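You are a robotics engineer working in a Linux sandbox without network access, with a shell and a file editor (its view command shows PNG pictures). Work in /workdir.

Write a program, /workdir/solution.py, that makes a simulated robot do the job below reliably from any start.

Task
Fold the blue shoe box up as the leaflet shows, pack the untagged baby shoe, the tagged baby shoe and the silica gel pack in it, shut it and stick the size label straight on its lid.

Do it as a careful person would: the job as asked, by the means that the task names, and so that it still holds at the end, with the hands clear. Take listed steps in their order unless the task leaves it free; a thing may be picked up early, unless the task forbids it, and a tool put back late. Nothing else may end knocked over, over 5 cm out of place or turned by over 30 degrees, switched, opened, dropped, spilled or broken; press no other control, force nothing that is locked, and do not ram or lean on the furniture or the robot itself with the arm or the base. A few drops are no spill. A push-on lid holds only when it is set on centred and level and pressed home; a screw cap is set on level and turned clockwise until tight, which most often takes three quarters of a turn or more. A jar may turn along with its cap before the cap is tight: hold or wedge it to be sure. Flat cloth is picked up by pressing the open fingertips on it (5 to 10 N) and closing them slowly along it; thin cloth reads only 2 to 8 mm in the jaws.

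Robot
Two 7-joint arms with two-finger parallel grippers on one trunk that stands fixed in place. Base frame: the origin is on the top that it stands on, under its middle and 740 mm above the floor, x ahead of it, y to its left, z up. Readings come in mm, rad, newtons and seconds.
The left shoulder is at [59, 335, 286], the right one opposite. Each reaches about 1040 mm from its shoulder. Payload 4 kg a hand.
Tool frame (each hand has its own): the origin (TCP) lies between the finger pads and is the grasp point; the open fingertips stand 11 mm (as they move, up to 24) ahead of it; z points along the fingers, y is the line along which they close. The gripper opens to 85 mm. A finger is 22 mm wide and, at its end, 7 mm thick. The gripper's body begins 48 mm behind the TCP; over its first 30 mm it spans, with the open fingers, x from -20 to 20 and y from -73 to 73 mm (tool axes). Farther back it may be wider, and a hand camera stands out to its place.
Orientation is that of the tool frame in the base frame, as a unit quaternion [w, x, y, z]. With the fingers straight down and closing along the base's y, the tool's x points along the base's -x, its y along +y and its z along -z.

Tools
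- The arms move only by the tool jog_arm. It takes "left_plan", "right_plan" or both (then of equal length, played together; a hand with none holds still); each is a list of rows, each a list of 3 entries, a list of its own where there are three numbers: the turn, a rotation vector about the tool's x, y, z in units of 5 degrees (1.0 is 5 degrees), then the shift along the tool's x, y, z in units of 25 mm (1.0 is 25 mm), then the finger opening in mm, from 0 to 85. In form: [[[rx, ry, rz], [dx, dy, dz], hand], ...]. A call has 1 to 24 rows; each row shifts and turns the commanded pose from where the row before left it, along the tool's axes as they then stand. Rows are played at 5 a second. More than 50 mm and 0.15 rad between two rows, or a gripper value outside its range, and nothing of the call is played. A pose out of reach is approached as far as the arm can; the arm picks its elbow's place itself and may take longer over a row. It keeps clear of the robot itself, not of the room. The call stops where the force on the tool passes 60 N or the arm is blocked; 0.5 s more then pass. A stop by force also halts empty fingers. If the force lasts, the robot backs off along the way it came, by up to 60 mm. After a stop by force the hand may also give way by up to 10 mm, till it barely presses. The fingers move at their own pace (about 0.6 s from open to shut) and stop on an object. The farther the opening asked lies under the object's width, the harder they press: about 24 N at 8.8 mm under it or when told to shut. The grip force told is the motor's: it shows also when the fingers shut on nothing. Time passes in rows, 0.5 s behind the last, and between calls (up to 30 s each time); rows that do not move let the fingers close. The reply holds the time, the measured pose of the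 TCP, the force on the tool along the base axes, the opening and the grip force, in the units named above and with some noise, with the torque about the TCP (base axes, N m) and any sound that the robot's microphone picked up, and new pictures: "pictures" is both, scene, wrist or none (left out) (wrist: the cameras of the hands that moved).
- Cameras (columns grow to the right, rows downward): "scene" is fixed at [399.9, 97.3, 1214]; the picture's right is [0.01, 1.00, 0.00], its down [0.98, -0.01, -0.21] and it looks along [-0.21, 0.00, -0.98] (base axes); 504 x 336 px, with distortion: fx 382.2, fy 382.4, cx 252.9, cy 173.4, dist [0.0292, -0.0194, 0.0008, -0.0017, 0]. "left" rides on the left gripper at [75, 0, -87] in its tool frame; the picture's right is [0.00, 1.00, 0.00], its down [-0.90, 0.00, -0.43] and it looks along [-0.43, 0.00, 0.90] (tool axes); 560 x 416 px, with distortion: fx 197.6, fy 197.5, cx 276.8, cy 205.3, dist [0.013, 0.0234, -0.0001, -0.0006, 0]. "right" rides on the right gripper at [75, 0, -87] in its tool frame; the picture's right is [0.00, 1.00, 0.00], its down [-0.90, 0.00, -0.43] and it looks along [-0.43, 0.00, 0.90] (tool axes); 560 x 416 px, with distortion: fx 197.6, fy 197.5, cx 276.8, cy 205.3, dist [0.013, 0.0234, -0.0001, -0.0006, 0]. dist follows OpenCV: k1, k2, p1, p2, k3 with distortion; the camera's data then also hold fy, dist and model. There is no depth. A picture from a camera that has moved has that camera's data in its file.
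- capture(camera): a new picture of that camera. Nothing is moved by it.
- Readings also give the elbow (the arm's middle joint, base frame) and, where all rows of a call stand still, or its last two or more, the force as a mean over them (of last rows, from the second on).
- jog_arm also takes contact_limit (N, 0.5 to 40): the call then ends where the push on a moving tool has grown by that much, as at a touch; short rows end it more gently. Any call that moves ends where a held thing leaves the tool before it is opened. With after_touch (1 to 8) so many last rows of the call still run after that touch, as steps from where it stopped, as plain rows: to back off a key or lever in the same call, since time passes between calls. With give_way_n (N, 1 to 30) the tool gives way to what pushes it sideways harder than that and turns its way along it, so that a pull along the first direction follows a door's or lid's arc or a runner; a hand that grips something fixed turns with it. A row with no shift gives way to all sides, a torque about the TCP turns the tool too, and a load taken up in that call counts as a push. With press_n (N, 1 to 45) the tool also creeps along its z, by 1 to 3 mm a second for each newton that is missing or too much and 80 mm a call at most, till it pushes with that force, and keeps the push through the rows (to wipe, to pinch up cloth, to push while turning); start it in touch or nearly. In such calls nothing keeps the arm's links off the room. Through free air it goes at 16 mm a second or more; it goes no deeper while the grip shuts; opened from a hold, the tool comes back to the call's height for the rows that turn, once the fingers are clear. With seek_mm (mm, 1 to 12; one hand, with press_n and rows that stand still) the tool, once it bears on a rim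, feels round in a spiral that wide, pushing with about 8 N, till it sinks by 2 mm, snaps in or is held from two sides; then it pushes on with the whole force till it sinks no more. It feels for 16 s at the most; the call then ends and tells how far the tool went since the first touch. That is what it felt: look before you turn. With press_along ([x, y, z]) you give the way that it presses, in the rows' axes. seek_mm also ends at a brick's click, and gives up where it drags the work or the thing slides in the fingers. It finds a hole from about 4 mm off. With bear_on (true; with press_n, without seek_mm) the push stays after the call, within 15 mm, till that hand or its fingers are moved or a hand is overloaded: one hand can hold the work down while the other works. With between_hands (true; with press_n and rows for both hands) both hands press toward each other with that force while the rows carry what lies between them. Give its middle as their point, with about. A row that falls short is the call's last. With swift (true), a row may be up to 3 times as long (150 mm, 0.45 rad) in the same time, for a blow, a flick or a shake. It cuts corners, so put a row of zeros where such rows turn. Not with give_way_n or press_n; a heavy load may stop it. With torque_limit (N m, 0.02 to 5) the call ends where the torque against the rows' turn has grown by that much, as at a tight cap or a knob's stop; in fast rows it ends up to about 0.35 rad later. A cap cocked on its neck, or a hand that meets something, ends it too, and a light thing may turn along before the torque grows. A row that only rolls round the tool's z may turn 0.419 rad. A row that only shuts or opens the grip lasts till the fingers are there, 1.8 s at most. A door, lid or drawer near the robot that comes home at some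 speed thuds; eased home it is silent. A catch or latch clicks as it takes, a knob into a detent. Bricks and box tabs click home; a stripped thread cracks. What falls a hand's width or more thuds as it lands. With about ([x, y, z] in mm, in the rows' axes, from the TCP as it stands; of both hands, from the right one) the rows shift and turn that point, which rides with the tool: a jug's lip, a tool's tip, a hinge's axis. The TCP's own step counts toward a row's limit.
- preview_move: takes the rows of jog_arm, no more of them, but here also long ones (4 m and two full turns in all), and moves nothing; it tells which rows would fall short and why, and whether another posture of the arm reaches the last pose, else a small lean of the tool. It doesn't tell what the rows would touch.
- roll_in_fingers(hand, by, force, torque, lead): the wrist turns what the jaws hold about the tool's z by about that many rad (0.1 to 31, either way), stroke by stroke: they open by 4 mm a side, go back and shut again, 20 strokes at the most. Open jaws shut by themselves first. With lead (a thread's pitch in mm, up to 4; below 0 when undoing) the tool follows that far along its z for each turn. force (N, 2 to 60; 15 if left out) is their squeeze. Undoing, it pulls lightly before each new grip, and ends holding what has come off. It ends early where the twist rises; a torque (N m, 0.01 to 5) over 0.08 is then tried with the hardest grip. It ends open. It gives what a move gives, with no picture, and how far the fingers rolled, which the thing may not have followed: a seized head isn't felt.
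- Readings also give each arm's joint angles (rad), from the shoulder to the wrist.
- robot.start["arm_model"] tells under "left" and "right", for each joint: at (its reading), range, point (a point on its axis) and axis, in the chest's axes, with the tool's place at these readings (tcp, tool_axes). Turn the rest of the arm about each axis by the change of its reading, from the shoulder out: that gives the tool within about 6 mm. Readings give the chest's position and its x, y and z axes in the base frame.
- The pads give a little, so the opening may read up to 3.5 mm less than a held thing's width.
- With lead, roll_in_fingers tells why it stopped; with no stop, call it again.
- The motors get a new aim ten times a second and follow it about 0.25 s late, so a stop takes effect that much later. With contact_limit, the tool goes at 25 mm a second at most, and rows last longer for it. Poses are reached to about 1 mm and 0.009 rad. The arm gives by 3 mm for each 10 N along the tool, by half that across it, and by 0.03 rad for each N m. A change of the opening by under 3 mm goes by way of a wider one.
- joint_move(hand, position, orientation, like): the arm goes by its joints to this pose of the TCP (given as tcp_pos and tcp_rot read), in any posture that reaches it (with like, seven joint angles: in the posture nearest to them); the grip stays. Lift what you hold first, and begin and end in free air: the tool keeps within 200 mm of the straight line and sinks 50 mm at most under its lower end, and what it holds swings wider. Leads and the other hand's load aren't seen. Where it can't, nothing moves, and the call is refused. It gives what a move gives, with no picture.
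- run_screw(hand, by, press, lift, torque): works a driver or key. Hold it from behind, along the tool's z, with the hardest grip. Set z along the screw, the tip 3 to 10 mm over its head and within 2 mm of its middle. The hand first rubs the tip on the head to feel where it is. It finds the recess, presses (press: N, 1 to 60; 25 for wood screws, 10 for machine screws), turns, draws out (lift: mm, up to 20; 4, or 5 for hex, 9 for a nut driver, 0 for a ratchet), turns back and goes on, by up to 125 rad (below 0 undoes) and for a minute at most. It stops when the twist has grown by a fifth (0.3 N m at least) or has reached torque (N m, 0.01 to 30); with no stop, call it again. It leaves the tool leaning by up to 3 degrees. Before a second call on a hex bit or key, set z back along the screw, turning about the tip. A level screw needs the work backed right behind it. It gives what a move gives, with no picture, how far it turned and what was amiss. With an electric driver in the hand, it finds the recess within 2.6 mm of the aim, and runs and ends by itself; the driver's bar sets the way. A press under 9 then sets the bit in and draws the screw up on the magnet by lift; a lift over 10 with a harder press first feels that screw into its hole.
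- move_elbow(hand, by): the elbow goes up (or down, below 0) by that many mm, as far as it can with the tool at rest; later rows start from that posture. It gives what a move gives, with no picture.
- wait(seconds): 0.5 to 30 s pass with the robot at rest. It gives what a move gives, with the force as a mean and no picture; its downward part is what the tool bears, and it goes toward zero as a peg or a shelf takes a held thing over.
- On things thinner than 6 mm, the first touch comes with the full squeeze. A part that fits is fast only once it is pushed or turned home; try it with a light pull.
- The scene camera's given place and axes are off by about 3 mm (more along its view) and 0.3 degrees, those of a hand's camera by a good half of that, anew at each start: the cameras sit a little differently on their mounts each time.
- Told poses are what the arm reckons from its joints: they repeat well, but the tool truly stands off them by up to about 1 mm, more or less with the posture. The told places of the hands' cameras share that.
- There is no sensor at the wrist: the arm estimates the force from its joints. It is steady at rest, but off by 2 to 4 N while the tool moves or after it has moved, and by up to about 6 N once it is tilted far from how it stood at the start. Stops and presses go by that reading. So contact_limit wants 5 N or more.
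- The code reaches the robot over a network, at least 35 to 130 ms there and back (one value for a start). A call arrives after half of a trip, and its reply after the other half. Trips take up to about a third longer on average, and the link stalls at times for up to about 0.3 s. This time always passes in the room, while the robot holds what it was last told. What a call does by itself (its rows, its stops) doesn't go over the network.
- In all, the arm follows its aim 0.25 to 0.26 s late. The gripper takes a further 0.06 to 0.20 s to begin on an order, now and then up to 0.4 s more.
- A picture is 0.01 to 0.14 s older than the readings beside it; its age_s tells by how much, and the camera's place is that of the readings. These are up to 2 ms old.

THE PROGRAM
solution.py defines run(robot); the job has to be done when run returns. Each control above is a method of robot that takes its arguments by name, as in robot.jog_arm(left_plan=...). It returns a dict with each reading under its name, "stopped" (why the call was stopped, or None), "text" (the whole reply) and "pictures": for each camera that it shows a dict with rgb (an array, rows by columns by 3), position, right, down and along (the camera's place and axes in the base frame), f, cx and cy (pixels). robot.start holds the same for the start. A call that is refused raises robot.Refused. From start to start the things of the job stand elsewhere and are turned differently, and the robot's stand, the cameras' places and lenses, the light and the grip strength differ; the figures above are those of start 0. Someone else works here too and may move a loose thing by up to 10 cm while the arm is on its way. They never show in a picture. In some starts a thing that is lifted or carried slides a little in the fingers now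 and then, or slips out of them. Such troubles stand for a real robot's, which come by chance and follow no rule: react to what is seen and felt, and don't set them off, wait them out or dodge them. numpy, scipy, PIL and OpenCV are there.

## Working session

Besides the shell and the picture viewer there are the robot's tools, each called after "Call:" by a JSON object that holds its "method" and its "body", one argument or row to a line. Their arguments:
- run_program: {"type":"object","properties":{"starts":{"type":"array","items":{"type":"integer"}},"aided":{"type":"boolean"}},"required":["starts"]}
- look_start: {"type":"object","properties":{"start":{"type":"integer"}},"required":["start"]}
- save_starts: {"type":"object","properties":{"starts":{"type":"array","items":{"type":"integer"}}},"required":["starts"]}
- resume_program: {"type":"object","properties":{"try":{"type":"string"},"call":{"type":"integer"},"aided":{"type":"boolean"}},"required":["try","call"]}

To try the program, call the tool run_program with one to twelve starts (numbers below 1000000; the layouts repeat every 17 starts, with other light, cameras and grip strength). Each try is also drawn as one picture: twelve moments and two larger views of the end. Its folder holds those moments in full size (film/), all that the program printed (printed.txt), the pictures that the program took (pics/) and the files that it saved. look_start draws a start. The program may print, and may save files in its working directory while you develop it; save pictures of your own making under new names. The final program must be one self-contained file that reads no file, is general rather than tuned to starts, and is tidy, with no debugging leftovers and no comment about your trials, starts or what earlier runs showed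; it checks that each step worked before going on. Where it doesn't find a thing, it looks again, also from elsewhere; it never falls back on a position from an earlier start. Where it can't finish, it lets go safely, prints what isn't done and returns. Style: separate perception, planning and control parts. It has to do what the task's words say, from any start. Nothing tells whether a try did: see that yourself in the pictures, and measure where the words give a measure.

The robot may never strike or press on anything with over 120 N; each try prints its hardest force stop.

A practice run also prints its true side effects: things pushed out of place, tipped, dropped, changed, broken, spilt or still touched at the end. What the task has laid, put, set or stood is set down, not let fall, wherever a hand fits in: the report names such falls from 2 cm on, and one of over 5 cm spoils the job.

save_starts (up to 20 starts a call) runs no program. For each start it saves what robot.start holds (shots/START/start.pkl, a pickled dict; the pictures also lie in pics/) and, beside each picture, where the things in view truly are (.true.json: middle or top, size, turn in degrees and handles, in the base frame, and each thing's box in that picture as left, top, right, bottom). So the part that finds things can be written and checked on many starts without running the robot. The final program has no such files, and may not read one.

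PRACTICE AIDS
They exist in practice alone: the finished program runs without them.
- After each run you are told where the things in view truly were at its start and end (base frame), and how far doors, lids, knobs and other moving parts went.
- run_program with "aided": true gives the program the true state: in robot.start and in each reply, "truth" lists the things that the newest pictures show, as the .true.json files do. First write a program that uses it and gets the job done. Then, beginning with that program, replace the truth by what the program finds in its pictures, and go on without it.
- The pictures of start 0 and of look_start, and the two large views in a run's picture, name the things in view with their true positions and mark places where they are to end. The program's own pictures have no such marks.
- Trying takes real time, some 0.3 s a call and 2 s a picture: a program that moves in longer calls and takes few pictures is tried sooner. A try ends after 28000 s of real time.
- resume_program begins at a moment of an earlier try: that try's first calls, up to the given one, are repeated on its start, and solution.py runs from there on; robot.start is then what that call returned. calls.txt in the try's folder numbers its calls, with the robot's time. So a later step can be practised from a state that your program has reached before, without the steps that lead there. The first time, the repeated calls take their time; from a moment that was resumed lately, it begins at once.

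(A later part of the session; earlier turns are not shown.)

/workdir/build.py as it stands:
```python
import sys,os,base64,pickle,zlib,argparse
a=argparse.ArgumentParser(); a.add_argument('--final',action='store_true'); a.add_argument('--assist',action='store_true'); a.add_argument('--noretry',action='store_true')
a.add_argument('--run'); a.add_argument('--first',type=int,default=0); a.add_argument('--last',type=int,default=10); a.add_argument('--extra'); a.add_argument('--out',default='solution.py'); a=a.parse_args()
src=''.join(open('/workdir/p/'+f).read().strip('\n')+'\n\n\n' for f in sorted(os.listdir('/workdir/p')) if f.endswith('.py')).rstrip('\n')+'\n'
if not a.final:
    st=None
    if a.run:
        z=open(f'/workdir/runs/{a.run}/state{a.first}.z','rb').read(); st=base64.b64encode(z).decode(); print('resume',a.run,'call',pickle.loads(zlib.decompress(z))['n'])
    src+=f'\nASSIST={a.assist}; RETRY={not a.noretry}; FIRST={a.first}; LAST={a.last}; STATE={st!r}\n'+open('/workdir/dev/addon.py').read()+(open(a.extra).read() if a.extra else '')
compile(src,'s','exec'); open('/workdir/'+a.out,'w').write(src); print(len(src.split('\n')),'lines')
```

```bash
cd /workdir; cat p/d1_arms.py p/d2_cell.py p/d3_crew.py
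```

```text
# ======================================================================================
# Control
# ======================================================================================

class Arms:
    """Plays waypoints on the robot and keeps track of what each hand was last told."""

    def __init__(self, robot):
        self.robot = robot
        self.reading = robot.start
        self.clicks = 0
        self.told = {hand: self.measured(hand, min(85., self.width(hand))) for hand in HANDS}

    def measured(self, hand, width=None):
        w, x, y, z = self.reading[hand + '_tcp_rot']
        return Way(vec(*self.reading[hand + '_tcp_pos']), Rotation.from_quat([x, y, z, w]).as_matrix(),
                   self.told[hand].width if width is None else width)

    def width(self, hand):
        return self.reading[hand + '_width']

    def force(self, hand):
        return vec(*self.reading[hand + '_ft_force'])

    def lag(self, hand):
        """How far the hand is pushed off the place it was told."""
        return self.measured(hand).p - self.told[hand].p

    def roll(self, hand):
        """The last joint's angle, in the sense of arm_posture."""
        return math.degrees(self.reading[hand + '_joint angles'][6]) * (-1 if hand == 'left' else 1)

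    def wait(self, seconds):
        self._note(self.robot.wait(seconds=seconds))

    def picture(self, camera):
        return self.robot.capture(camera=camera)['pictures'][camera]

    def move(self, frame, plans, touch=None, carrying=False):
        """Move the hands through waypoints given in a frame. Tells whether a touch ended the move."""
        return self.play({hand: in_rows(self.told[hand], [frame.way(way) for way in ways])
                          for hand, ways in plans.items()}, touch, carrying)

    def play(self, paths, touch=None, carrying=False):
        """Play waypoints that lie one row apart; the shorter path waits at its end."""
        for _ in range(8):
            length = max(map(len, paths.values()))
            paths = {hand: path + path[-1:] * (length - len(path)) for hand, path in paths.items()}
            for first in range(0, length, 24):
                self._jog({hand: path[first:first + 24] for hand, path in paths.items()}, touch)
                if self.reading['stopped'] or 'out of reach' in self.reading['text']:
                    break
            else:
                return False
            text = self.reading['text']
            self._after_stop(paths)
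            let_go = re.search(r'stopped in row (\d+).*held thing left', text)
            if let_go and carrying:
                raise Slipped('the thing slipped out of the fingers')
            if 'out of reach' in text:
                raise Trouble('a pose was out of reach')
            if not let_go:
                if touch is None:
                    raise Trouble('a hand was blocked')
                return True
            row = first + max(0, int(let_go.group(1)) - 2)
            paths = {hand: straight(self.told[hand], path[row]) + path[row + 1:] for hand, path in paths.items()}
        raise Trouble('a move was stopped again and again')

    def swing(self, hand, goal):
        """Go to a pose in free air by the joints, in whatever posture reaches it."""
        x, y, z, w = Rotation.from_matrix(goal.R).as_quat()
        try:
            self._note(self.robot.joint_move(hand=hand, position=goal.p.tolist(), orientation=[w, x, y, z]))
        except self.robot.Refused as refusal:
            raise Trouble('no posture reaches a pose') from refusal
        self.told[hand] = self.measured(hand)

    def _note(self, reading):
        self.reading = reading
        self.clicks += reading['text'].count('click')

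    def _jog(self, paths, touch=None):
        call = {} if touch is None else {'contact_limit': touch}
        for hand, path in paths.items():
            rows = []
            for way in path:
                last = self.told[hand]
                turn = Rotation.from_matrix(last.R.T @ way.R).as_rotvec(degrees=True)
                rows.append([(turn / 5).tolist(), (last.R.T @ (way.p - last.p) / 25).tolist(), float(way.width)])
                self.told[hand] = way
            call[hand + '_plan'] = rows
        self._note(self.robot.jog_arm(**call))

    def _after_stop(self, moved):
        """A stop leaves both hands told to stay where they are; a hand that held on is told again."""
        stopped = self.reading['stopped']
        idle = {hand: self.told[hand] for hand in HANDS if hand not in moved}
        for hand in HANDS if stopped else moved:
            self.told[hand] = self.measured(hand)
        for hand, way in idle.items():
            if norm(way.p - self.told[hand].p) > 2.5:
                self._jog({hand: straight(self.told[hand], way.paced(8))[:24]})
                if self.reading['stopped']:
                    self.told = {each: self.measured(each) for each in HANDS}



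SURE = 0.85                                 # the score from which a close view is believed
CREASE_PLAY = {name: 5 if 'ear' in name[0] else 3 for name in PANELS if name != 'floor'}


class Cell:
    """The robot at its table: what it knows of the things there, how it finds them and how it gets about."""

    def __init__(self, robot):
        self.arms = Arms(robot)
        self.eyes = Eyes(self.arms)
        self.box, self.folds = None, {}
        self.things = {}                    # the frames of those that are still on the table
        self.packed = {}                    # the frames, in the box's frame, of those that lie in it
        self.table = None

    def room(self, but=None):
        return sum((thing_solids(name, frame) for name, frame in self.things.items() if name != but), Solids(clutter=self.table))

    def around(self, but=None):
        """Everything that stands on the table."""
        return self.room(but) + STAND + (box_solids(self.box, self.folds) if self.box else Solids())

    def path_to(self, hand, goal, *avoided):
        solids = sum(map(hand_solids, avoided), self.around() + TABLE_TOP)
        return route(hand, self.arms.told[hand], self.arms.roll(hand), goal, solids)[1]

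    def travel(self, goals):
        """Take the hands through free air to these waypoints, together where they cannot meet."""
        told = self.arms.told
        if len(goals) == 2:
            paths = {hand: self.path_to(hand, goal) for hand, goal in goals.items()}
            if gap_between(list(paths.values())) > min(40, gap_between([[way] for way in goals.values()]) - 2):
                self.arms.play(paths)
                return
        for hand in sorted(goals, key=lambda hand: -gap_between([[goals[hand]], [told[other(hand)]]])):
            self.arms.play({hand: self.path_to(hand, goals[hand], told[other(hand)])})

    def travel_alone(self, hand, goal):
        """Take one hand there, and the other one out of its way."""
        self.travel({hand: goal, other(hand): lookout(other(hand), PARKED)})

    def view_from(self, place):
        self.travel({hand: lookout(hand, place) for hand in HANDS})
        return self.eyes.views((*HANDS, 'scene'))

    def close_view(self, point, distance=130):
        hand, way = viewpoint(point, distance, self.around(), self.arms.told, {hand: self.arms.roll(hand) for hand in HANDS})
        self.travel_alone(hand, way)
        return self.eyes.view(hand)

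    def view_box(self):
        """Bring both hands to where they see the box from its two ends."""
        goals = {}
        for side in (1, -1):
            hand = hand_on(self.box, side)
            goals.update([viewpoint(self.box.place((160 * side, -30, 0)), 230, self.around(), {hand: self.arms.told[hand]},
                                    {hand: self.arms.roll(hand)})])
        self.travel(goals)

    def shapes(self, but=None):
        """Convex pieces that cover the things found so far."""
        frames = {**self.things, **{name: self.box.frame(slot) for name, slot in self.packed.items()}}
        return [piece for name, frame in frames.items() if name != but for piece in thing_shape(name, frame)]

    def survey(self, first_pictures):
        """Find the blank, the things and the table, and calibrate the hands' cameras on the blank."""
        views = [self.eyes.view(camera, picture) for camera, picture in first_pictures.items()]
        for count, place in enumerate(LOOKOUTS):
            views += self.view_from(place)
            self.eyes.balance(views)
            blank = find_blank(views) if count else None
            if blank:
                break
        else:
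            raise Trouble('the flat box was not found')
        self.box = blank.frame
        blank = box_model({}).placed(self.box)[0][1]
        self.table = TableMap(views, blank)
        self.view_box()
        views += self.eyes.views(HANDS)
        self.eyes.balance(views)
        self.box = fit(views, box_model({}), self.box, calibrate=HANDS).frame
        for name in (UNTAGGED, TAGGED, GEL, LABEL):
            self.search(name, views)
        self.table = TableMap(views, blank + self.shapes())

    def candidates(self, name, views, hints=()):
        found = find_thing(name, [view.without(self.shapes(but=name)) for view in views], hints)
        return [(each.frame, score) for each, score in found if score > 0.2 and self.table.inside(each.frame.origin) > -40]

    def recognise(self, name, view, hint):
        """Note the thing's frame if the view surely shows it near the hint."""
        for frame, score in self.candidates(name, [view], [hint]):
            if score > SURE and norm(frame.origin - hint.origin) < 130:
                self.things[name] = frame
                return True
        return False

    def search(self, name, views=()):
        """Look closely where the thing was last seen or where the views suggest it, then from elsewhere."""
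        views, hints = list(views), [self.things[name]] if name in self.things else []
        for place in (*LOOKOUTS, None):
            hints += [frame for frame, _ in (self.candidates(name, views)[:2] if views else ())]
            for _ in range(3):
                if hints:
                    hint = hints.pop(0)
                    close = self.close_view(hint.origin + (0, 0, LABEL_HEIGHT if name == LABEL else 25))
                    if self.recognise(name, close, hint):
                        return
                    hints[:0] = [frame for frame, score in self.candidates(name, [close])[:1] if score > 0.5]
            if place is not None:
                views, hints = views[-6:] + self.view_from(place), []
        raise Trouble(f'the {name} was not found')

    def look_at_box(self, doubts={}, cameras=HANDS, slack=0):
        """Measure the box's frame and its creases anew; `doubts` lists the angles that some creases may have."""
        views = [view.without(self.shapes()) for view in self.eyes.views(cameras)]
        for crease, angles in doubts.items():
            self.folds[crease] = likeliest_fold(views, self.box, self.folds, crease, angles)
        model = box_model(self.folds, CREASE_PLAY)
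        found = locate(views, model, [self.box], slack) if slack else fit(views, model, self.box, slack=8)
        if found.quality < 0.5:
            views.append(self.eyes.view('scene').without(self.shapes()))
            seeds = [self.box.frame(Frame(*shift)) for shift in itertools.product((-70, 0, 70), (-70, 0, 70), (-15, 0, 15))]
            found = max(found, locate(views, model, seeds, 24), key=lambda each: each.support)
        if found.quality < 0.3:
            raise Trouble('the box was lost from sight')
        self.box = found.frame
        self.folds.update({crease: found.details[crease] for crease in doubts})
        return found.details

    def let_go(self, hands=HANDS):
        """Open the fingers a little and take the hands back along them."""
        for hand in hands:
            way = self.arms.measured(hand, min(85., self.arms.width(hand) + 18))
            if way.p[2] < 280:
                back = way.drawn_back(60, step=15)
                try:
                    self.arms.move(BASE, {hand: [way.opened(way.width), back, back.shifted((0, 0, 60), step=20)]}, touch=20)
                except Trouble:
                    continue


class Crew:
    """The two hands at a script: the one on the given side of the box works, the other one holds."""

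    def __init__(self, cell, side, script):
        self.cell, self.arms, self.side, self.script = cell, cell.arms, side, script
        self.worker, self.holder = hand_on(cell.box, side), hand_on(cell.box, -side)

    def approach(self, work=None, hold=None):
        """Travel to these waypoints."""
        self.cell.travel({hand: self.cell.box.way(on_side(self.side, way))
                          for hand, way in ((self.worker, work), (self.holder, hold)) if way is not None})

    def move(self, ways, hand=None, **how):
        return self.arms.move(self.cell.box, {hand or self.worker: [on_side(self.side, way) for way in ways]}, **how)

    def work(self, *names, **how):
        return self.move([way for name in names for way in self.script.work[name]], **how)

    def hold(self, *names):
        self.move([way for name in names for way in self.script.hold[name]], self.holder)

    def expect_card(self, what, hand=None, limits=(1.8, 4.5)):
        if not limits[0] < self.arms.width(hand or self.worker) < limits[1]:
            raise Trouble(f'{what} is not between the fingers')

    def lift_edge(self):
        """Feel for the panel's free edge, press against it and swing it up."""
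        edge, box = self.script.edge, self.cell.box
        out = spin(box.yaw) @ (edge.out * (self.side, 1, 1))
        spot = box.place((edge.point + edge.out * edge.length) * (self.side, 1, 1))
        level = -4 if self.cell.table.inside(spot) < -30 else -0.7
        for squeeze in (5.2, 6.8, 8.4):
            told = edge.length - 7
            self.move(edge.beside(level) + [edge.against(told, level)])
            for _ in range(4):
                felt = told + self.arms.lag(self.worker) @ out
                if felt - told > squeeze - 0.8:
                    break
                told = felt - squeeze - 0.5
                self.move([edge.against(told, level)])
            arc = edge.arc(felt, felt - told, level)
            self.move(arc[:6])
            if norm(self.arms.lag(self.worker)) > 2.5:
                self.move(arc[6:])
                return
            self.move([edge.finger(edge.length + 9, 25, 6)])
        raise Trouble('the edge of a panel could not be lifted')
```

```bash
cd /workdir; python3 build.py --assist --noretry; timeout 500 python3 mtest.py 16 2>&1 | tail -30
```

```text
2198 lines
end
16 robot 449s calls 167 cpu 9s
== 0 find the things call 0 t0
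== 1 put the blank in reach call 9 t31
  PLAN choose_place (1, array([415.,  25.,  90.])) 2s
  PLAN pusher ('left', array([ 0.  , 40.  ,  9.67])) 0s
== 2 fold up the front and back walls call 14 t42
== 3 fold the first side wall call 41 t106
== 4 fold the second side wall call 64 t168
  PLAN choose_place (-1, array([415.,  50.,  90.])) 0s
== 5 set the box ready for packing call 92 t243
  PLAN choose_place (1, array([295., 125.,  80.])) 1s
  PLAN choose_packing (-1, {'untagged shoe': 1, 'tagged shoe': -1, 'silica gel pack': 0}) 0s
== 6 pack the untagged shoe call 98 t257
== 7 pack the tagged shoe call 104 t272
== 8 pack the silica gel pack call 111 t290
== 9 shut the box call 117 t304
== 10 stick the label on call 133 t356
  PLAN choose_labelling Labelling(hand='left', camera=0, skew=0, tilt=45, place=Frame(x=20, y=0, yaw=0)) 0s
== END call 183 t449
```

Call:
{"method": "run_program", "body": {
  "starts": [16,9,0],
  "aided": true
}}

```text
start 16: the program ran to its end; ended at 105 s after 46 calls; force stops 0; side effects: none; picture: runs/057_start16/film.png
truly, at the start (base frame, mm): blue shoe box middle [276.0, 90.0, 2.0], turned 88.0 degrees; untagged baby shoe middle [356.0, -306.0, 31.0], turned -113.0 degrees; blue shoe box inside top [272.0, 90.0, 3.0], turned 88.0 degrees; tagged baby shoe middle [11.0, -168.0, 31.0], turned 103.0 degrees; silica gel pack middle [157.0, -242.0, 13.0], turned 171.0 degrees; size label middle [327.0, 458.0, 75.0], turned 124.0 degrees; shoe strap middle [363.0, -309.0, 46.0], turned to -0.0 degrees (shut 0.0, open 110.0); blue shoe box front wall middle [380.0, 87.0, 2.0], turned to 0.0 degrees (shut 90.0, open 0.0); blue shoe box right front ear middle [382.0, 222.0, 2.0], turned to -0.0 degrees (shut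 90.0, open 0.0); blue shoe box left front ear middle [375.0, -48.0, 2.0], turned to -0.0 degrees (shut 90.0, open 0.0); blue shoe box right outer wall middle [280.0, 236.0, 2.0], turned to -0.0 degrees (shut 90.0, open 0.0); blue shoe box left inner wall middle [270.0, -137.0, 2.0], turned to 0.0 degrees (shut 90.0, open 0.0); blue shoe box right wall top middle [281.0, 277.0, 2.0], turned to 0.0 degrees (shut 90.0, open 0.0); blue shoe box left wall top middle [271.0, -97.0, 2.0], turned to 0.0 degrees (shut 90.0, open 0.0); blue shoe box right inner wall middle [282.0, 317.0, 2.0], turned to 0.0 degrees (shut 90.0, open 0.0); blue shoe box left outer wall middle [272.0, -56.0, 2.0], turned to -0.0 degrees (shut 90.0, open 0.0)
truly, at the end (base frame, mm): blue shoe box middle [276.0, 90.0, 2.0], turned 88.0 degrees; untagged baby shoe middle [356.0, -306.0, 31.0], turned -113.0 degrees; blue shoe box inside top [272.0, 90.0, 3.0], turned 88.0 degrees; tagged baby shoe middle [11.0, -168.0, 31.0], turned 103.0 degrees; silica gel pack middle [157.0, -242.0, 13.0], turned 171.0 degrees; size label middle [327.0, 458.0, 75.0], turned 124.0 degrees; shoe strap middle [363.0, -309.0, 46.0], turned to -0.0 degrees (shut 0.0, open 110.0); blue shoe box right front ear middle [382.0, 222.0, 2.0], turned to -0.0 degrees (shut 90.0, open 0.0); blue shoe box front wall middle [380.0, 87.0, 2.0], turned to 0.0 degrees (shut 90.0, open 0.0); blue shoe box left front ear middle [375.0, -48.0, 2.0], turned to -0.0 degrees (shut 90.0, open 0.0); blue shoe box left inner wall middle [270.0, -137.0, 2.0], turned to 0.0 degrees (shut 90.0, open 0.0); blue shoe box right outer wall middle [280.0, 236.0, 2.0], turned to -0.0 degrees (shut 90.0, open 0.0); blue shoe box left wall top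 middle [271.0, -97.0, 2.0], turned to 0.0 degrees (shut 90.0, open 0.0); blue shoe box right wall top middle [281.0, 277.0, 2.0], turned to 0.0 degrees (shut 90.0, open 0.0); blue shoe box left outer wall middle [272.0, -56.0, 2.0], turned to -0.0 degrees (shut 90.0, open 0.0); blue shoe box right inner wall middle [282.0, 317.0, 2.0], turned to 0.0 degrees (shut 90.0, open 0.0)
truly, parts that move: shoe strap turns from 0 (shut) to 110 (open) degrees: -0 at the start, -0 to -0 on the way, -0 at the end; blue shoe box front wall turns from 90 (shut) to 0 (open) degrees: 0 at the start, 0 to 0 on the way, 0 at the end; blue shoe box right front ear turns from 90 (shut) to 0 (open) degrees: -0 at the start, -0 to -0 on the way, -0 at the end; blue shoe box left front ear turns from 90 (shut) to 0 (open) degrees: -0 at the start, -0 to -0 on the way, -0 at the end; blue shoe box right outer wall turns from 90 (shut) to 0 (open) degrees: -0 at the start, -0 to -0 on the way, -0 at the end; blue shoe box left inner wall turns from 90 (shut) to 0 (open) degrees: 0 at the start, 0 to 0 on the way, 0 at the end; blue shoe box right wall top turns from 90 (shut) to 0 (open) degrees: 0 at the start, 0 to 0 on the way, 0 at the end; blue shoe box left wall top turns from 90 (shut) to 0 (open) degrees: 0 at the start, 0 to 0 on the way, 0 at the end
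stopped in 0 find the things Trouble('the size label was not found')
stopped 0 find the things

start 9: the program ran to its end; ended at 175 s after 112 calls; force stops 0; side effects: shoebox is still touched; picture: runs/057_start9/film.png
truly, at the start (base frame, mm): blue shoe box middle [326.0, -256.0, 2.0], turned 93.0 degrees; untagged baby shoe middle [289.0, -712.0, 31.0], turned -173.0 degrees; blue shoe box inside top [322.0, -256.0, 3.0], turned 93.0 degrees; tagged baby shoe middle [157.0, -555.0, 31.0], turned -108.0 degrees; silica gel pack middle [9.0, -506.0, 13.0], turned 41.0 degrees; size label middle [186.0, 102.0, 75.0], turned 57.0 degrees; blue shoe box right front ear middle [421.0, -115.0, 2.0], turned to -0.0 degrees (shut 90.0, open 0.0); baby shoe tag middle [182.0, -563.0, 52.0], turned to 0.0 degrees (shut -10.0, open 30.0); shoe strap middle [163.0, -557.0, 46.0], turned to -0.0 degrees (shut 0.0, open 110.0); blue shoe box front wall middle [430.0, -249.0, 2.0], turned to 0.0 degrees (shut 90.0, open 0.0); blue shoe box right outer wall middle [318.0, -110.0, 2.0], turned to -0.0 degrees (shut 90.0, open 0.0); blue shoe box right wall top middle [315.0, -69.0, 2.0], turned to 0.0 degrees (shut 90.0, open 0.0); shoe strap middle [290.0, -719.0, 46.0], turned to -0.0 degrees (shut 0.0, open 110.0); blue shoe box right inner wall middle [313.0, -29.0, 2.0], turned to 0.0 degrees (shut 90.0, open 0.0); blue shoe box left front ear middle [437.0, -384.0, 2.0], turned to -0.0 degrees (shut 90.0, open 0.0); blue shoe box right back ear middle [216.0, -127.0, 2.0], turned to 0.0 degrees (shut 90.0, open 0.0)
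truly, at the end (base frame, mm): blue shoe box middle [385.0, -151.0, 2.0], turned 89.0 degrees; untagged baby shoe middle [289.0, -712.0, 31.0], turned -173.0 degrees; blue shoe box inside top [381.0, -151.0, 3.0], turned 89.0 degrees; tagged baby shoe middle [157.0, -555.0, 31.0], turned -108.0 degrees; silica gel pack middle [9.0, -506.0, 13.0], turned 41.0 degrees; size label middle [186.0, 102.0, 75.0], turned 57.0 degrees; blue shoe box front wall middle [488.0, -153.0, 1.0], turned to -0.4 degrees (shut 90.0, open 0.0); blue shoe box back wall middle [281.0, -149.0, 2.0], turned to 0.0 degrees (shut 90.0, open 0.0); blue shoe box left front ear middle [485.0, -288.0, 1.0], turned to -0.0 degrees (shut 90.0, open 0.0); blue shoe box right outer wall middle [387.0, -5.0, 2.0], turned to 0.2 degrees (shut 90.0, open 0.0); blue shoe box right back ear middle [284.0, -14.0, 2.0], turned to 0.0 degrees (shut 90.0, open 0.0); blue shoe box right front ear middle [490.0, -18.0, 1.0], turned to 0.0 degrees (shut 90.0, open 0.0); blue shoe box right wall top middle [388.0, 36.0, 2.0], turned to -0.0 degrees (shut 90.0, open 0.0); blue shoe box left outer wall middle [382.0, -297.0, 2.0], turned to 0.1 degrees (shut 90.0, open 0.0); blue shoe box left back ear middle [280.0, -284.0, 2.0], turned to 0.0 degrees (shut 90.0, open 0.0); blue shoe box lid middle [178.0, -147.0, 2.0], turned to -0.0 degrees (shut 90.0, open 0.0)
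truly, parts that move: blue shoe box right front ear turns from 90 (shut) to 0 (open) degrees: -0 at the start, -0 to -0 on the way, 0 at the end; baby shoe tag turns from -10 (shut) to 30 (open) degrees: 0 at the start, 0 to 0 on the way, 0 at the end; shoe strap turns from 0 (shut) to 110 (open) degrees: -0 at the start, -0 to -0 on the way, -0 at the end; blue shoe box front wall turns from 90 (shut) to 0 (open) degrees: 0 at the start, -2.2 to 1.1 on the way, -0.4 at the end; blue shoe box right outer wall turns from 90 (shut) to 0 (open) degrees: -0 at the start, -0 to 0.2 on the way, 0.2 at the end; blue shoe box right wall top turns from 90 (shut) to 0 (open) degrees: 0 at the start, 0 to 0 on the way, -0 at the end; shoe strap turns from 0 (shut) to 110 (open) degrees: -0 at the start, -0 to -0 on the way, -0 at the end; blue shoe box right inner wall turns from 90 (shut) to 0 (open) degrees: 0 at the start, 0 to 0 on the way, 0 at the end
stopped 2 fold up the front and back walls

start 0: the program ran to its end; ended at 151 s after 79 calls; force stops 0; side effects: shoebox is still touched; shoebox left back ear is still touched; picture: runs/057_start0/film.png
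truly, at the start (base frame, mm): blue shoe box middle [227.0, 219.0, 2.0], turned 84.0 degrees; untagged baby shoe middle [237.0, -278.0, 31.0], turned -35.0 degrees; blue shoe box inside top [223.0, 219.0, 3.0], turned 84.0 degrees; tagged baby shoe middle [230.0, -121.0, 31.0], turned 86.0 degrees; silica gel pack middle [94.0, -75.0, 13.0], turned 128.0 degrees; size label middle [261.0, 594.0, 75.0], turned 76.0 degrees; blue shoe box left front ear middle [316.0, 74.0, 2.0], turned to -0.0 degrees (shut 90.0, open 0.0); shoe strap middle [223.0, -121.0, 46.0], turned to -0.0 degrees (shut 0.0, open 110.0); baby shoe tag middle [204.0, -120.0, 52.0], turned to -0.0 degrees (shut -10.0, open 30.0); label feeder middle [225.0, 603.0, 38.0], turned 76.0 degrees; blue shoe box left wall top middle [209.0, 33.0, 2.0], turned to 0.0 degrees (shut 90.0, open 0.0); blue shoe box left outer wall middle [213.0, 74.0, 2.0], turned to -0.0 degrees (shut 90.0, open 0.0); blue shoe box left inner wall middle [205.0, -7.0, 2.0], turned to 0.0 degrees (shut 90.0, open 0.0); blue shoe box front wall middle [330.0, 209.0, 2.0], turned to 0.0 degrees (shut 90.0, open 0.0); blue shoe box right inner wall middle [249.0, 445.0, 2.0], turned to 0.0 degrees (shut 90.0, open 0.0); blue shoe box right front ear middle [343.0, 343.0, 2.0], turned to -0.0 degrees (shut 90.0, open 0.0)
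truly, at the end (base frame, mm): blue shoe box middle [369.0, 177.0, 2.0], turned 90.0 degrees; untagged baby shoe middle [237.0, -278.0, 31.0], turned -35.0 degrees; blue shoe box inside top [365.0, 177.0, 3.0], turned 90.0 degrees; tagged baby shoe middle [230.0, -121.0, 31.0], turned 86.0 degrees; silica gel pack middle [94.0, -75.0, 13.0], turned 128.0 degrees; size label middle [261.0, 594.0, 75.0], turned 76.0 degrees; blue shoe box left back ear middle [321.0, 57.0, 41.0], turned to 57.7 degrees (shut 90.0, open 0.0); blue shoe box left outer wall middle [367.0, 31.0, 2.0], turned to 0.0 degrees (shut 90.0, open 0.0); blue shoe box left wall top middle [367.0, -10.0, 2.0], turned to -0.0 degrees (shut 90.0, open 0.0); blue shoe box back wall middle [296.0, 178.0, 39.0], turned to 81.0 degrees (shut 90.0, open 0.0); blue shoe box right back ear middle [298.0, 313.0, 37.0], turned to 0.3 degrees (shut 90.0, open 0.0); blue shoe box right outer wall middle [370.0, 323.0, 2.0], turned to 0.0 degrees (shut 90.0, open 0.0); blue shoe box left front ear middle [442.0, 42.0, 37.0], turned to -9.7 degrees (shut 90.0, open 0.0); blue shoe box left inner wall middle [367.0, -50.0, 2.0], turned to 0.0 degrees (shut 90.0, open 0.0); blue shoe box front wall middle [438.0, 177.0, 39.0], turned to 86.0 degrees (shut 90.0, open 0.0); blue shoe box right front ear middle [444.0, 311.0, 37.0], turned to -9.7 degrees (shut 90.0, open 0.0)
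truly, parts that move: blue shoe box left front ear turns from 90 (shut) to 0 (open) degrees: -0 at the start, -23 to 0.1 on the way, -9.7 at the end; shoe strap turns from 0 (shut) to 110 (open) degrees: -0 at the start, -0 to -0 on the way, -0 at the end; baby shoe tag turns from -10 (shut) to 30 (open) degrees: -0 at the start, -0 to -0 on the way, -0 at the end; blue shoe box left wall top turns from 90 (shut) to 0 (open) degrees: 0 at the start, 0 to 0 on the way, -0 at the end; blue shoe box left outer wall turns from 90 (shut) to 0 (open) degrees: -0 at the start, -0 to 0.1 on the way, 0 at the end; blue shoe box left inner wall turns from 90 (shut) to 0 (open) degrees: 0 at the start, 0 to 0 on the way, 0 at the end; blue shoe box front wall turns from 90 (shut) to 0 (open) degrees: 0 at the start, 0 to 145 on the way, 86 at the end; blue shoe box right inner wall turns from 90 (shut) to 0 (open) degrees: 0 at the start, 0 to 0 on the way, -0 at the end
stopped 2 fold up the front and back walls
```

```bash
cd /workdir; for s in 16 9 0; do echo "=========== $s"; cut -c1-210 runs/057_start$s/log.txt | tail -70; done
```

```text
=========== 16
== 0 find the things call 0 t0
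 1 t6 view_from> 24 l [300. 330. 420.] r-6 r [ 300. -330.  420.] r11
 5 t8 view_from> 7 l [330. 560. 330.] r-1 r [ 330. -560.  330.] r-1
 9 t15 view_box> 14 l [312. 249. 241.] r17 r [303. -70. 241.] r-19
 12 t23 close_view> 9 r [ 357. -306.  166.] r-16 l [330. 560. 330.] r-0
  SEE#11 untagged shoe True (array([ 357.5, -308.1, -113.7]), array([ 1.3,  2.2, -0.7])) ([356.0, -306.0, 31.0], -113.0, 0)
 15 t31 close_view> 27 l [  13. -167.  166.] r-12 r [ 330. -560.  330.] r-1
  SEE#12 tagged shoe True (array([  10.4, -168.2,  103.7]), array([-0.1,  0.6,  0.7])) ([11.0, -168.0, 31.0], 103.0, 0)
 18 t44 close_view> 28 l [ 157. -242.  166.] r91 r [ 330. -560.  330.] r-1
  SEE#13 silica gel pack True (array([ 156.4, -243. ,  171.1]), array([0.4, 1.1, 0.1])) ([157.0, -242.0, 13.0], 171.0, 0)
 20 t53 view_from> 18 l [300. 330. 420.] r-2 r [ 300. -330.  420.] r10
 24 t60 view_from> 7 l [330. 560. 330.] r-4 r [ 330. -560.  330.] r-1
  TIGHT view_from travel left reach 86 at 28/29 [550. 300. 350.] [ 618.   89. -176.] roll 176 at 28
  TIGHT view_from travel right reach 86 at 28/29 [ 550. -300.  350.] [618.  89. 176.] roll 176 at 28
 29 t71 view_from> 29 l [550. 300. 350.] r-167 r [ 550. -300.  350.] r153
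  TIGHT close_view travel right reach 90 at 0/29 [ 546. -341.  346.] [612.  87. 175.] roll 175 at 0
 34 t84 close_view> 29 r [-251. -444.  216.] r160 l [330. 560. 330.] r-3
  SEE#23 size label False False ([327.0, 458.0, 75.0], 124.0, 0)
 36 t88 view_from> 13 l [120. 650. 330.] r-141 r [ 120. -650.  330.] r137
 40 t99 view_from> 21 l [420. 170. 330.] r105 r [ 420. -170.  330.] r-106
  TROUBLE Trouble('the size label was not found') ['find', 'survey', 'search']
  state#30 {}
=========== 9
  SEE#30 tagged shoe True (array([ 156.2, -556.2, -108.7]), array([ 1.4, -0.4, -0.7])) ([157.0, -555.0, 31.0], -108.0, 0)
 48 t88 close_view> 24 r [-330. -403.  166.] r102 l [330. 560. 330.] r-5
  SEE#31 silica gel pack False False ([9.0, -506.0, 13.0], 41.0, 0)
 50 t92 close_view> 12 r [ -29. -505.  161.] r105 l [330. 560. 330.] r-5
  SEE#32 silica gel pack True (array([   7.7, -505.4, -138.8]), array([-0.6,  1.3,  0.2])) ([9.0, -506.0, 13.0], 41.0, 0)
 52 t104 close_view> 13 l [222. 103. 211.] r-6 r [ 330. -560.  330.] r-0
  SEE#33 size label True (array([186. , 102.3,  56.5]), array([ 0.2,  0.2, -0.5])) ([186.0, 102.0, 75.0], 57.0, 0)
  blank [ 0.8 -0.8  0.3] [ -3.5 -17.5  -8.5]
== 1 put the blank in reach call 53 t104
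  PLAN choose_place (-1, array([ 400., -150.,   90.])) 1s
  PLAN pusher ('left', array([ 0. , 40. ,  9.7])) 0s
 54 t110 push_blank> 10 l [ 287. -258.  121.] r68 r [ 330. -560.  330.] r-0
  LOOK#34 push_blank moved[-0.4 -0.1 -0. ] err[ 0.4 -1.   0.3] q0.97 n215 0.2s 
 56 t112 push_blank 6 l e[-0.2 -1.1  3.9] F[1. 0. 8.] w85.5 r68
 57 t114 push_blank 7 l e[-2.7  0.1  3.6] F[-3.  3.  8.] w86.1 r54
  LOOK#35 push_blank moved[-6.3 62.4 -6.1] err[ 49.5  29.2 -11.1] q1.00 n4 0.3s 
  ASSIST frame
 59 t116 push_blank 5 l e[ 0.1  0.1 -1.6] F[-0.  0.  0.] w85.3 r55
 60 t118 view_box> 6 l [387. -41. 241.] r46 r [ 415. -360.  241.] r-2
  LOOK#36 push_blank moved[ 1.  -1.4  0. ] err[ 1.  -1.4  0. ] q0.98 n590 0.3s 
  PLAN pusher ('left', array([ 0. , 40. ,  9.7])) 0s
 63 t121 push_blank> 6 l [ 332. -205.  121.] r64 r [ 330. -560.  330.] r-1
  LOOK#38 push_blank moved[-0.   0.1  0. ] err[ 1.  -1.3  0. ] q0.97 n211 0.2s 
 65 t123 push_blank 6 l e[ 0.1 -1.6  3.9] F[ 2.  1. 10.] w85.5 r63
 66 t125 push_blank 4 l e[-2.6  0.2  3.4] F[-3.  2. 10.] w86.4 r53
  LOOK#39 push_blank moved[-31.3  25.7   0.3] err[-2.2 12.9 -4.7] q0.69 n9 0.2s 
  ASSIST frame
 68 t126 push_blank 3 l e[-2.7  0.2  3.3] F[-4.  2.  6.] w86.4 r47
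  LOOK#40 push_blank moved[-12.2   3.6   4.2] err[ 1.7 -1.6  0.2] q1.00 n6 0.2s 
 70 t129 push_blank 5 l e[ 0.1  0.  -2.1] F[-1. -1.  2.] w85.3 r47
 71 t132 view_box> 7 l [415.  -0. 241.] r41 r [ 438. -320.  241.] r-10
  LOOK#41 push_blank moved[ 0.3  0.2 -0. ] err[ 1.1 -0.3  0.2] q0.98 n600 0.4s 
  PLAN pusher ('left', array([ 0. , 40. ,  9.7])) 0s
 74 t135 push_blank> 7 l [ 356. -165.  121.] r60 r [ 330. -560.  330.] r0
  LOOK#43 push_blank moved[-0.4  0.  -0. ] err[ 0.8 -0.3  0.1] q0.97 n216 0.2s 
 76 t137 push_blank 6 l e[-0.9 -1.9  3.7] F[ 3.  2. 10.] w85.5 r60
 77 t138 push_blank 2 l e[-3.  -1.8  3.7] F[-4.  0.  4.] w86.1 r55
  LOOK#44 push_blank moved[-4.6 -3.2  5. ] err[ 2.2 -4.3  2. ] q0.96 n22 0.3s 
  ASSIST frame
 79 t139 push_blank 1 l e[-3.5 -1.9  3.2] F[-4.  1.  6.] w86.1 r52
  LOOK#45 push_blank moved[-1.1  0.9  2.8] err[ 0.9 -0.1 -0.2] q1.00 n19 0.3s 
 81 t140 push_blank 1 l e[-3.  -2.3  3.4] F[-4.  1.  7.] w86.1 r50
  LOOK#46 push_blank moved[-1.2 -0.5  2.9] err[-1.2 -0.4 -0.1] q0.92 n11 0.3s 
 83 t141 push_blank 1 l e[-3.2 -2.7  3.7] F[-3.  0.  7.] w86.1 r47
  LOOK#47 push_blank moved[ 0.1 -0.1  2.8] err[-1.  -1.  -0.2] q1.00 n10 0.3s 
 85 t144 push_blank 5 l e[ 0.  -0.7 -1.8] F[-2. -0.  0.] w85.3 r47
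 86 t146 view_box> 8 l [422.  11. 241.] r40 r [ 438. -308.  241.] r-12
  LOOK#48 push_blank moved[ 2.5  0.3 -0.3] err[ 0.5 -0.7 -0.5] q0.98 n602 0.3s 
== 2 fold up the front and back walls call 88 t146
 89 t150 fold_front_wall> 12 r [ 527. -187.  143.] r-106 l [ 376. -120.  133.] r51
  LOOK#50 fold_front_wall moved[-0.7 -0.1  0. ] err[-0.2 -0.8 -0.5] q0.96 n510 0.3s front?=0/-0 
 92 t152 fold_front_wall 7 l e[-0.3 -1.   8.6] F[ 4.  3. 20.] w0.0 r48
 93 t155 lift_edge 11 r e[-2.1 -5.   0.5] F[-3. -9. -1.] w56.3 r-107
 94 t157 lift_edge 6 r e[-0.7 -0.8 -0.9] F[-2.  0. -2.] w55.1 r-107
 95 t158 lift_edge 1 r e[-0.5 -0.8 -1.2] F[-2.  0. -3.] w55.1 r-106
 96 t160 lift_edge 9 r e[-0.4 -2.2 -0.3] F[-1. -4. -0.] w56.0 r-107
 97 t161 lift_edge 2 r e[-1.2 -5.7  0.4] F[-2. -9.  0.] w56.3 r-107
 98 t162 lift_edge 1 r e[-1.5 -6.6  0.5] F[ -2. -11.   0.] w56.8 r-107
   ! 99 ['stopped in row 3 (right hand): the held thing left the tool; the commanded pose is now the measured one']
 101 t166 lift_edge 6 r e[-0.6 -0.1  0.4] F[-2. -1. -2.] w55.1 r-107
 102 t166 lift_edge 1 r e[-0.  -0.7  1. ] F[-3.  1. -2.] w55.1 r-105
 103 t169 lift_edge 9 r e[-0.4 -0.9  0.6] F[-2. -1. -2.] w55.1 r-106
 104 t170 lift_edge 2 r e[-0.5 -4.8  2.1] F[-1. -6. -2.] w56.0 r-106
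 105 t170 lift_edge 1 r e[-1.8 -6.3  2.8] F[-2. -9. -3.] w56.3 r-106
 106 t171 lift_edge 1 r e[-2.6 -6.8  2.8] F[ -4. -10.  -3.] w56.8 r-106
 107 t172 lift_edge 1 r e[-2.7 -7.7  3. ] F[ -4. -10.  -2.] w56.8 r-106
 108 t174 lift_edge 6 r e[-0.  -0.9  1.7] F[-2.  0. -2.] w55.1 r-107
 109 t174 lift_edge 1 r e[ 0.3 -0.5  0.9] F[-1.  1. -1.] w55.1 r-105
  TROUBLE Trouble('the edge of a panel could not be lifted') ['fold_front_wall', 'lift_edge']
  state#52 {}
=========== 0
 5 t9 view_from> 7 l [330. 560. 330.] r-4 r [ 330. -560.  330.] r8
 9 t16 view_box> 18 l [273. 375. 241.] r-9 r [242.  57. 241.] r27
 12 t26 close_view> 19 l [ 238. -276.  166.] r-10 r [ 330. -560.  330.] r9
  SEE#11 untagged shoe True (array([ 238. , -276.4,  -34.5]), array([-0.1,  1.9,  0.5])) ([237.0, -278.0, 31.0], -35.0, 0)
 14 t30 close_view> 4 l [ 230. -121.  166.] r-11 r [ 330. -560.  330.] r9
  SEE#12 tagged shoe True (array([ 230.5, -120.5,   86.6]), array([ 0.5, -0.5,  0.6])) ([230.0, -121.0, 31.0], 86.0, 0)
 16 t37 close_view> 4 l [ 96. -76. 166.] r6 r [ 330. -560.  330.] r9
  SEE#13 silica gel pack True (array([ 94.2, -74.8, 128. ]), array([-0. , -0.3, -0. ])) ([94.0, -75.0, 13.0], 128.0, 0)
 19 t48 close_view> 28 l [287. 620. 211.] r-15 r [ 330. -560.  330.] r9
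  SEE#14 size label True (array([261.2, 594.7,  76.5]), array([ 0.7, -0. ,  0.5])) ([261.0, 594.0, 75.0], 76.0, 0)
  blank [ 0.2 -1.3  0.4] [-7.5 -5.5 -5.5]
== 1 put the blank in reach call 20 t48
  PLAN choose_place (1, array([370., 175.,  90.])) 2s
  PLAN pusher ('right', array([ 0. , 40. ,  9.7])) 0s
 21 t57 push_blank> 24 r [189. 223. 121.] r-68 l [330. 560. 330.] r-3
  LOOK#15 push_blank moved[-1.3  3.  -0.2] err[-1.2  1.6  0.2] q0.56 n124 0.2s 
 23 t59 push_blank 6 r e[ 0.  -0.3  3.4] F[-1.  1.  6.] w85.5 r-65
 24 t62 push_blank 9 r e[ 0.9 -0.   3.3] F[-1.  0.  4.] w85.5 r-46
  LOOK#16 push_blank moved[12.1 39.7 -5.8] err[-9.  -9.3  0.2] q0.98 n150 0.8s 
  ASSIST frame
 27 t65 push_blank 5 r e[-0.5  0.6 -1.7] F[ 0.  0. -2.] w85.2 r-49
 28 t68 view_box> 6 l [369. 353. 241.] r-5 r [335.  35. 241.] r-42
  LOOK#18 push_blank moved[-0.9 -1.1  0.1] err[-1.  -0.2  0.1] q0.79 n458 0.3s 
  PLAN pusher ('right', array([ 0. , 40. ,  9.7])) 0s
 31 t71 push_blank> 6 r [283. 200. 121.] r-59 l [330. 560. 330.] r-3
  LOOK#20 push_blank moved[-0.4  2.6  0. ] err[-1.4  2.5  0.2] q0.68 n141 0.2s 
 33 t73 push_blank 6 r e[-0.  -0.2  3.6] F[-1.  0.  6.] w85.5 r-56
 34 t74 push_blank 4 r e[1.7 1.5 3.4] F[0. 3. 6.] w86.1 r-46
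  LOOK#21 push_blank moved[ 6.2 24.5 -0.4] err[-5.4  9.1  3.6] q0.62 n5 0.3s 
  ASSIST frame
 36 t76 push_blank 2 r e[2.4 1.6 3.1] F[1. 2. 6.] w86.1 r-41
  LOOK#22 push_blank moved[-4.  -2.4 -3.6] err[-9.5 -8.1  0.4] q0.97 n160 0.8s 
  ASSIST frame
 39 t77 push_blank 1 r e[2.9 1.3 3.1] F[1. 1. 7.] w86.1 r-36
  LOOK#24 push_blank moved[-56.  -62.9   0.1] err[-55.6 -67.9   3.1] q0.80 n28 0.3s 
  ASSIST frame
 41 t78 push_blank 1 r e[3.  0.7 3.1] F[1. 2. 7.] w86.1 r-34
  LOOK#25 push_blank moved[-8.2 -7.  -2.9] err[-9.7 -8.5  0.1] q0.98 n164 0.8s 
  ASSIST frame
 44 t80 push_blank 1 r e[2.7 0.5 3.3] F[2. 1. 5.] w86.1 r-31
  LOOK#27 push_blank moved[-9.9 -7.8 -2.5] err[-9.6 -8.2 -0.5] q0.97 n164 1.0s 
  ASSIST frame
 47 t84 push_blank 5 r e[-0.3  0.9 -1.3] F[-0. -0. -1.] w85.2 r-34
 48 t86 view_box> 7 l [406. 334. 241.] r-1 r [394.  14. 241.] r-35
  LOOK#29 push_blank moved[-1.2 -0.4 -0.6] err[-0.2 -0.4  0.4] q0.88 n522 0.4s 
== 2 fold up the front and back walls call 50 t86
 51 t90 fold_front_wall> 12 l [498. 213. 143.] r92 r [347. 147. 133.] r-41
  LOOK#31 fold_front_wall moved[-0.4  1.2 -0.3] err[-0.6  0.8  0.1] q0.68 n362 0.6s front?=-3/0 
 54 t93 fold_front_wall 7 r e[ 0.9 -0.   8. ] F[-2.  1. 17.] w0.0 r-35
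 55 t96 lift_edge 11 l e[ 2.3 -4.1  1.7] F[ 1. -9.  0.] w56.7 r89
 56 t96 lift_edge 1 l e[ 2.5 -5.4  2.2] F[  1. -10.  -1.] w57.3 r89
 57 t98 lift_edge 6 l e[ 3.7 -5.4  1.9] F[ 3. -9.  0.] w57.3 r89
 58 t100 lift_edge 7 l e[0.7 1.1 0.5] F[ 0. -1.  1.] w55.2 r90
  LOOK#33 fold_front_wall moved[1.9 0.8 1.4] err[-0.6 -0.5  0.5] q0.84 n240 0.4s front?=18/19 
 61 t105 fold_front_wall 20 l e[ 0.7 -4.1  6.3] F[-2. -5. 14.] w57.6 r85
 63 t121 fold_front_wall 8 l e[-0.1  0.2 -0.4] F[-0. -1.  0.] w40.5 r88
 64 t122 fold_front_wall 6 r e[ 0.4  0.4 -0.8] F[-1.  1. -2.] w0.0 r-41
  LOOK#35 fold_front_wall moved[-0.4  3.2  0.3] err[-1.   0.7 -0.2] q0.78 n431 0.3s front?=87/86 rfe=3/-10 lfe=-11/-10 
 67 t128 fold_back_wall> 24 r [265.  25. 143.] r105
 68 t132 fold_back_wall> 12 l [345. 226. 133.] r16
  LOOK#37 fold_back_wall moved[ 3.2 -2.   0.6] err[ 2.2 -1.3  0.4] q0.83 n481 0.4s front=86/86 rfe=10/-10 lbe?=0/0 
 71 t134 fold_back_wall 6 l e[0.8 0.3 8.1] F[ 1.  2. 24.] w0.0 r15
 72 t136 lift_edge 10 r e[-5.7  0.4 -0.5] F[-8.  0.  8.] w57.9 r95
 73 t138 lift_edge 6 r e[-6.2  2.1 -2.9] F[-10.   1.   1.] w57.6 r96
  TIGHT lift_edge  right reach 80 at 6/7 [269.  21.  73.] [ 335.    7. -172.] roll 172 at 6
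 74 t140 lift_edge 7 r e[ 0.4  1.1 -1.3] F[-0. -1. -1.] w55.5 r103
 75 t146 fold_back_wall 21 r e[-0.   0.7 -1.7] F[ 0. -0. -1.] w3.3 r25
 76 t150 fold_back_wall 19 r e[0.3 0.3 3.3] F[-2. -1.  6.] w4.8 r106
  TROUBLE Trouble("the back wall's ear is not between the fingers") ['fold_back_wall', 'expect_card']
  state#39 {'front': 86, 'lbe': 58, 'lfe': -10, 'back': 81, 'rfe': -10}
```

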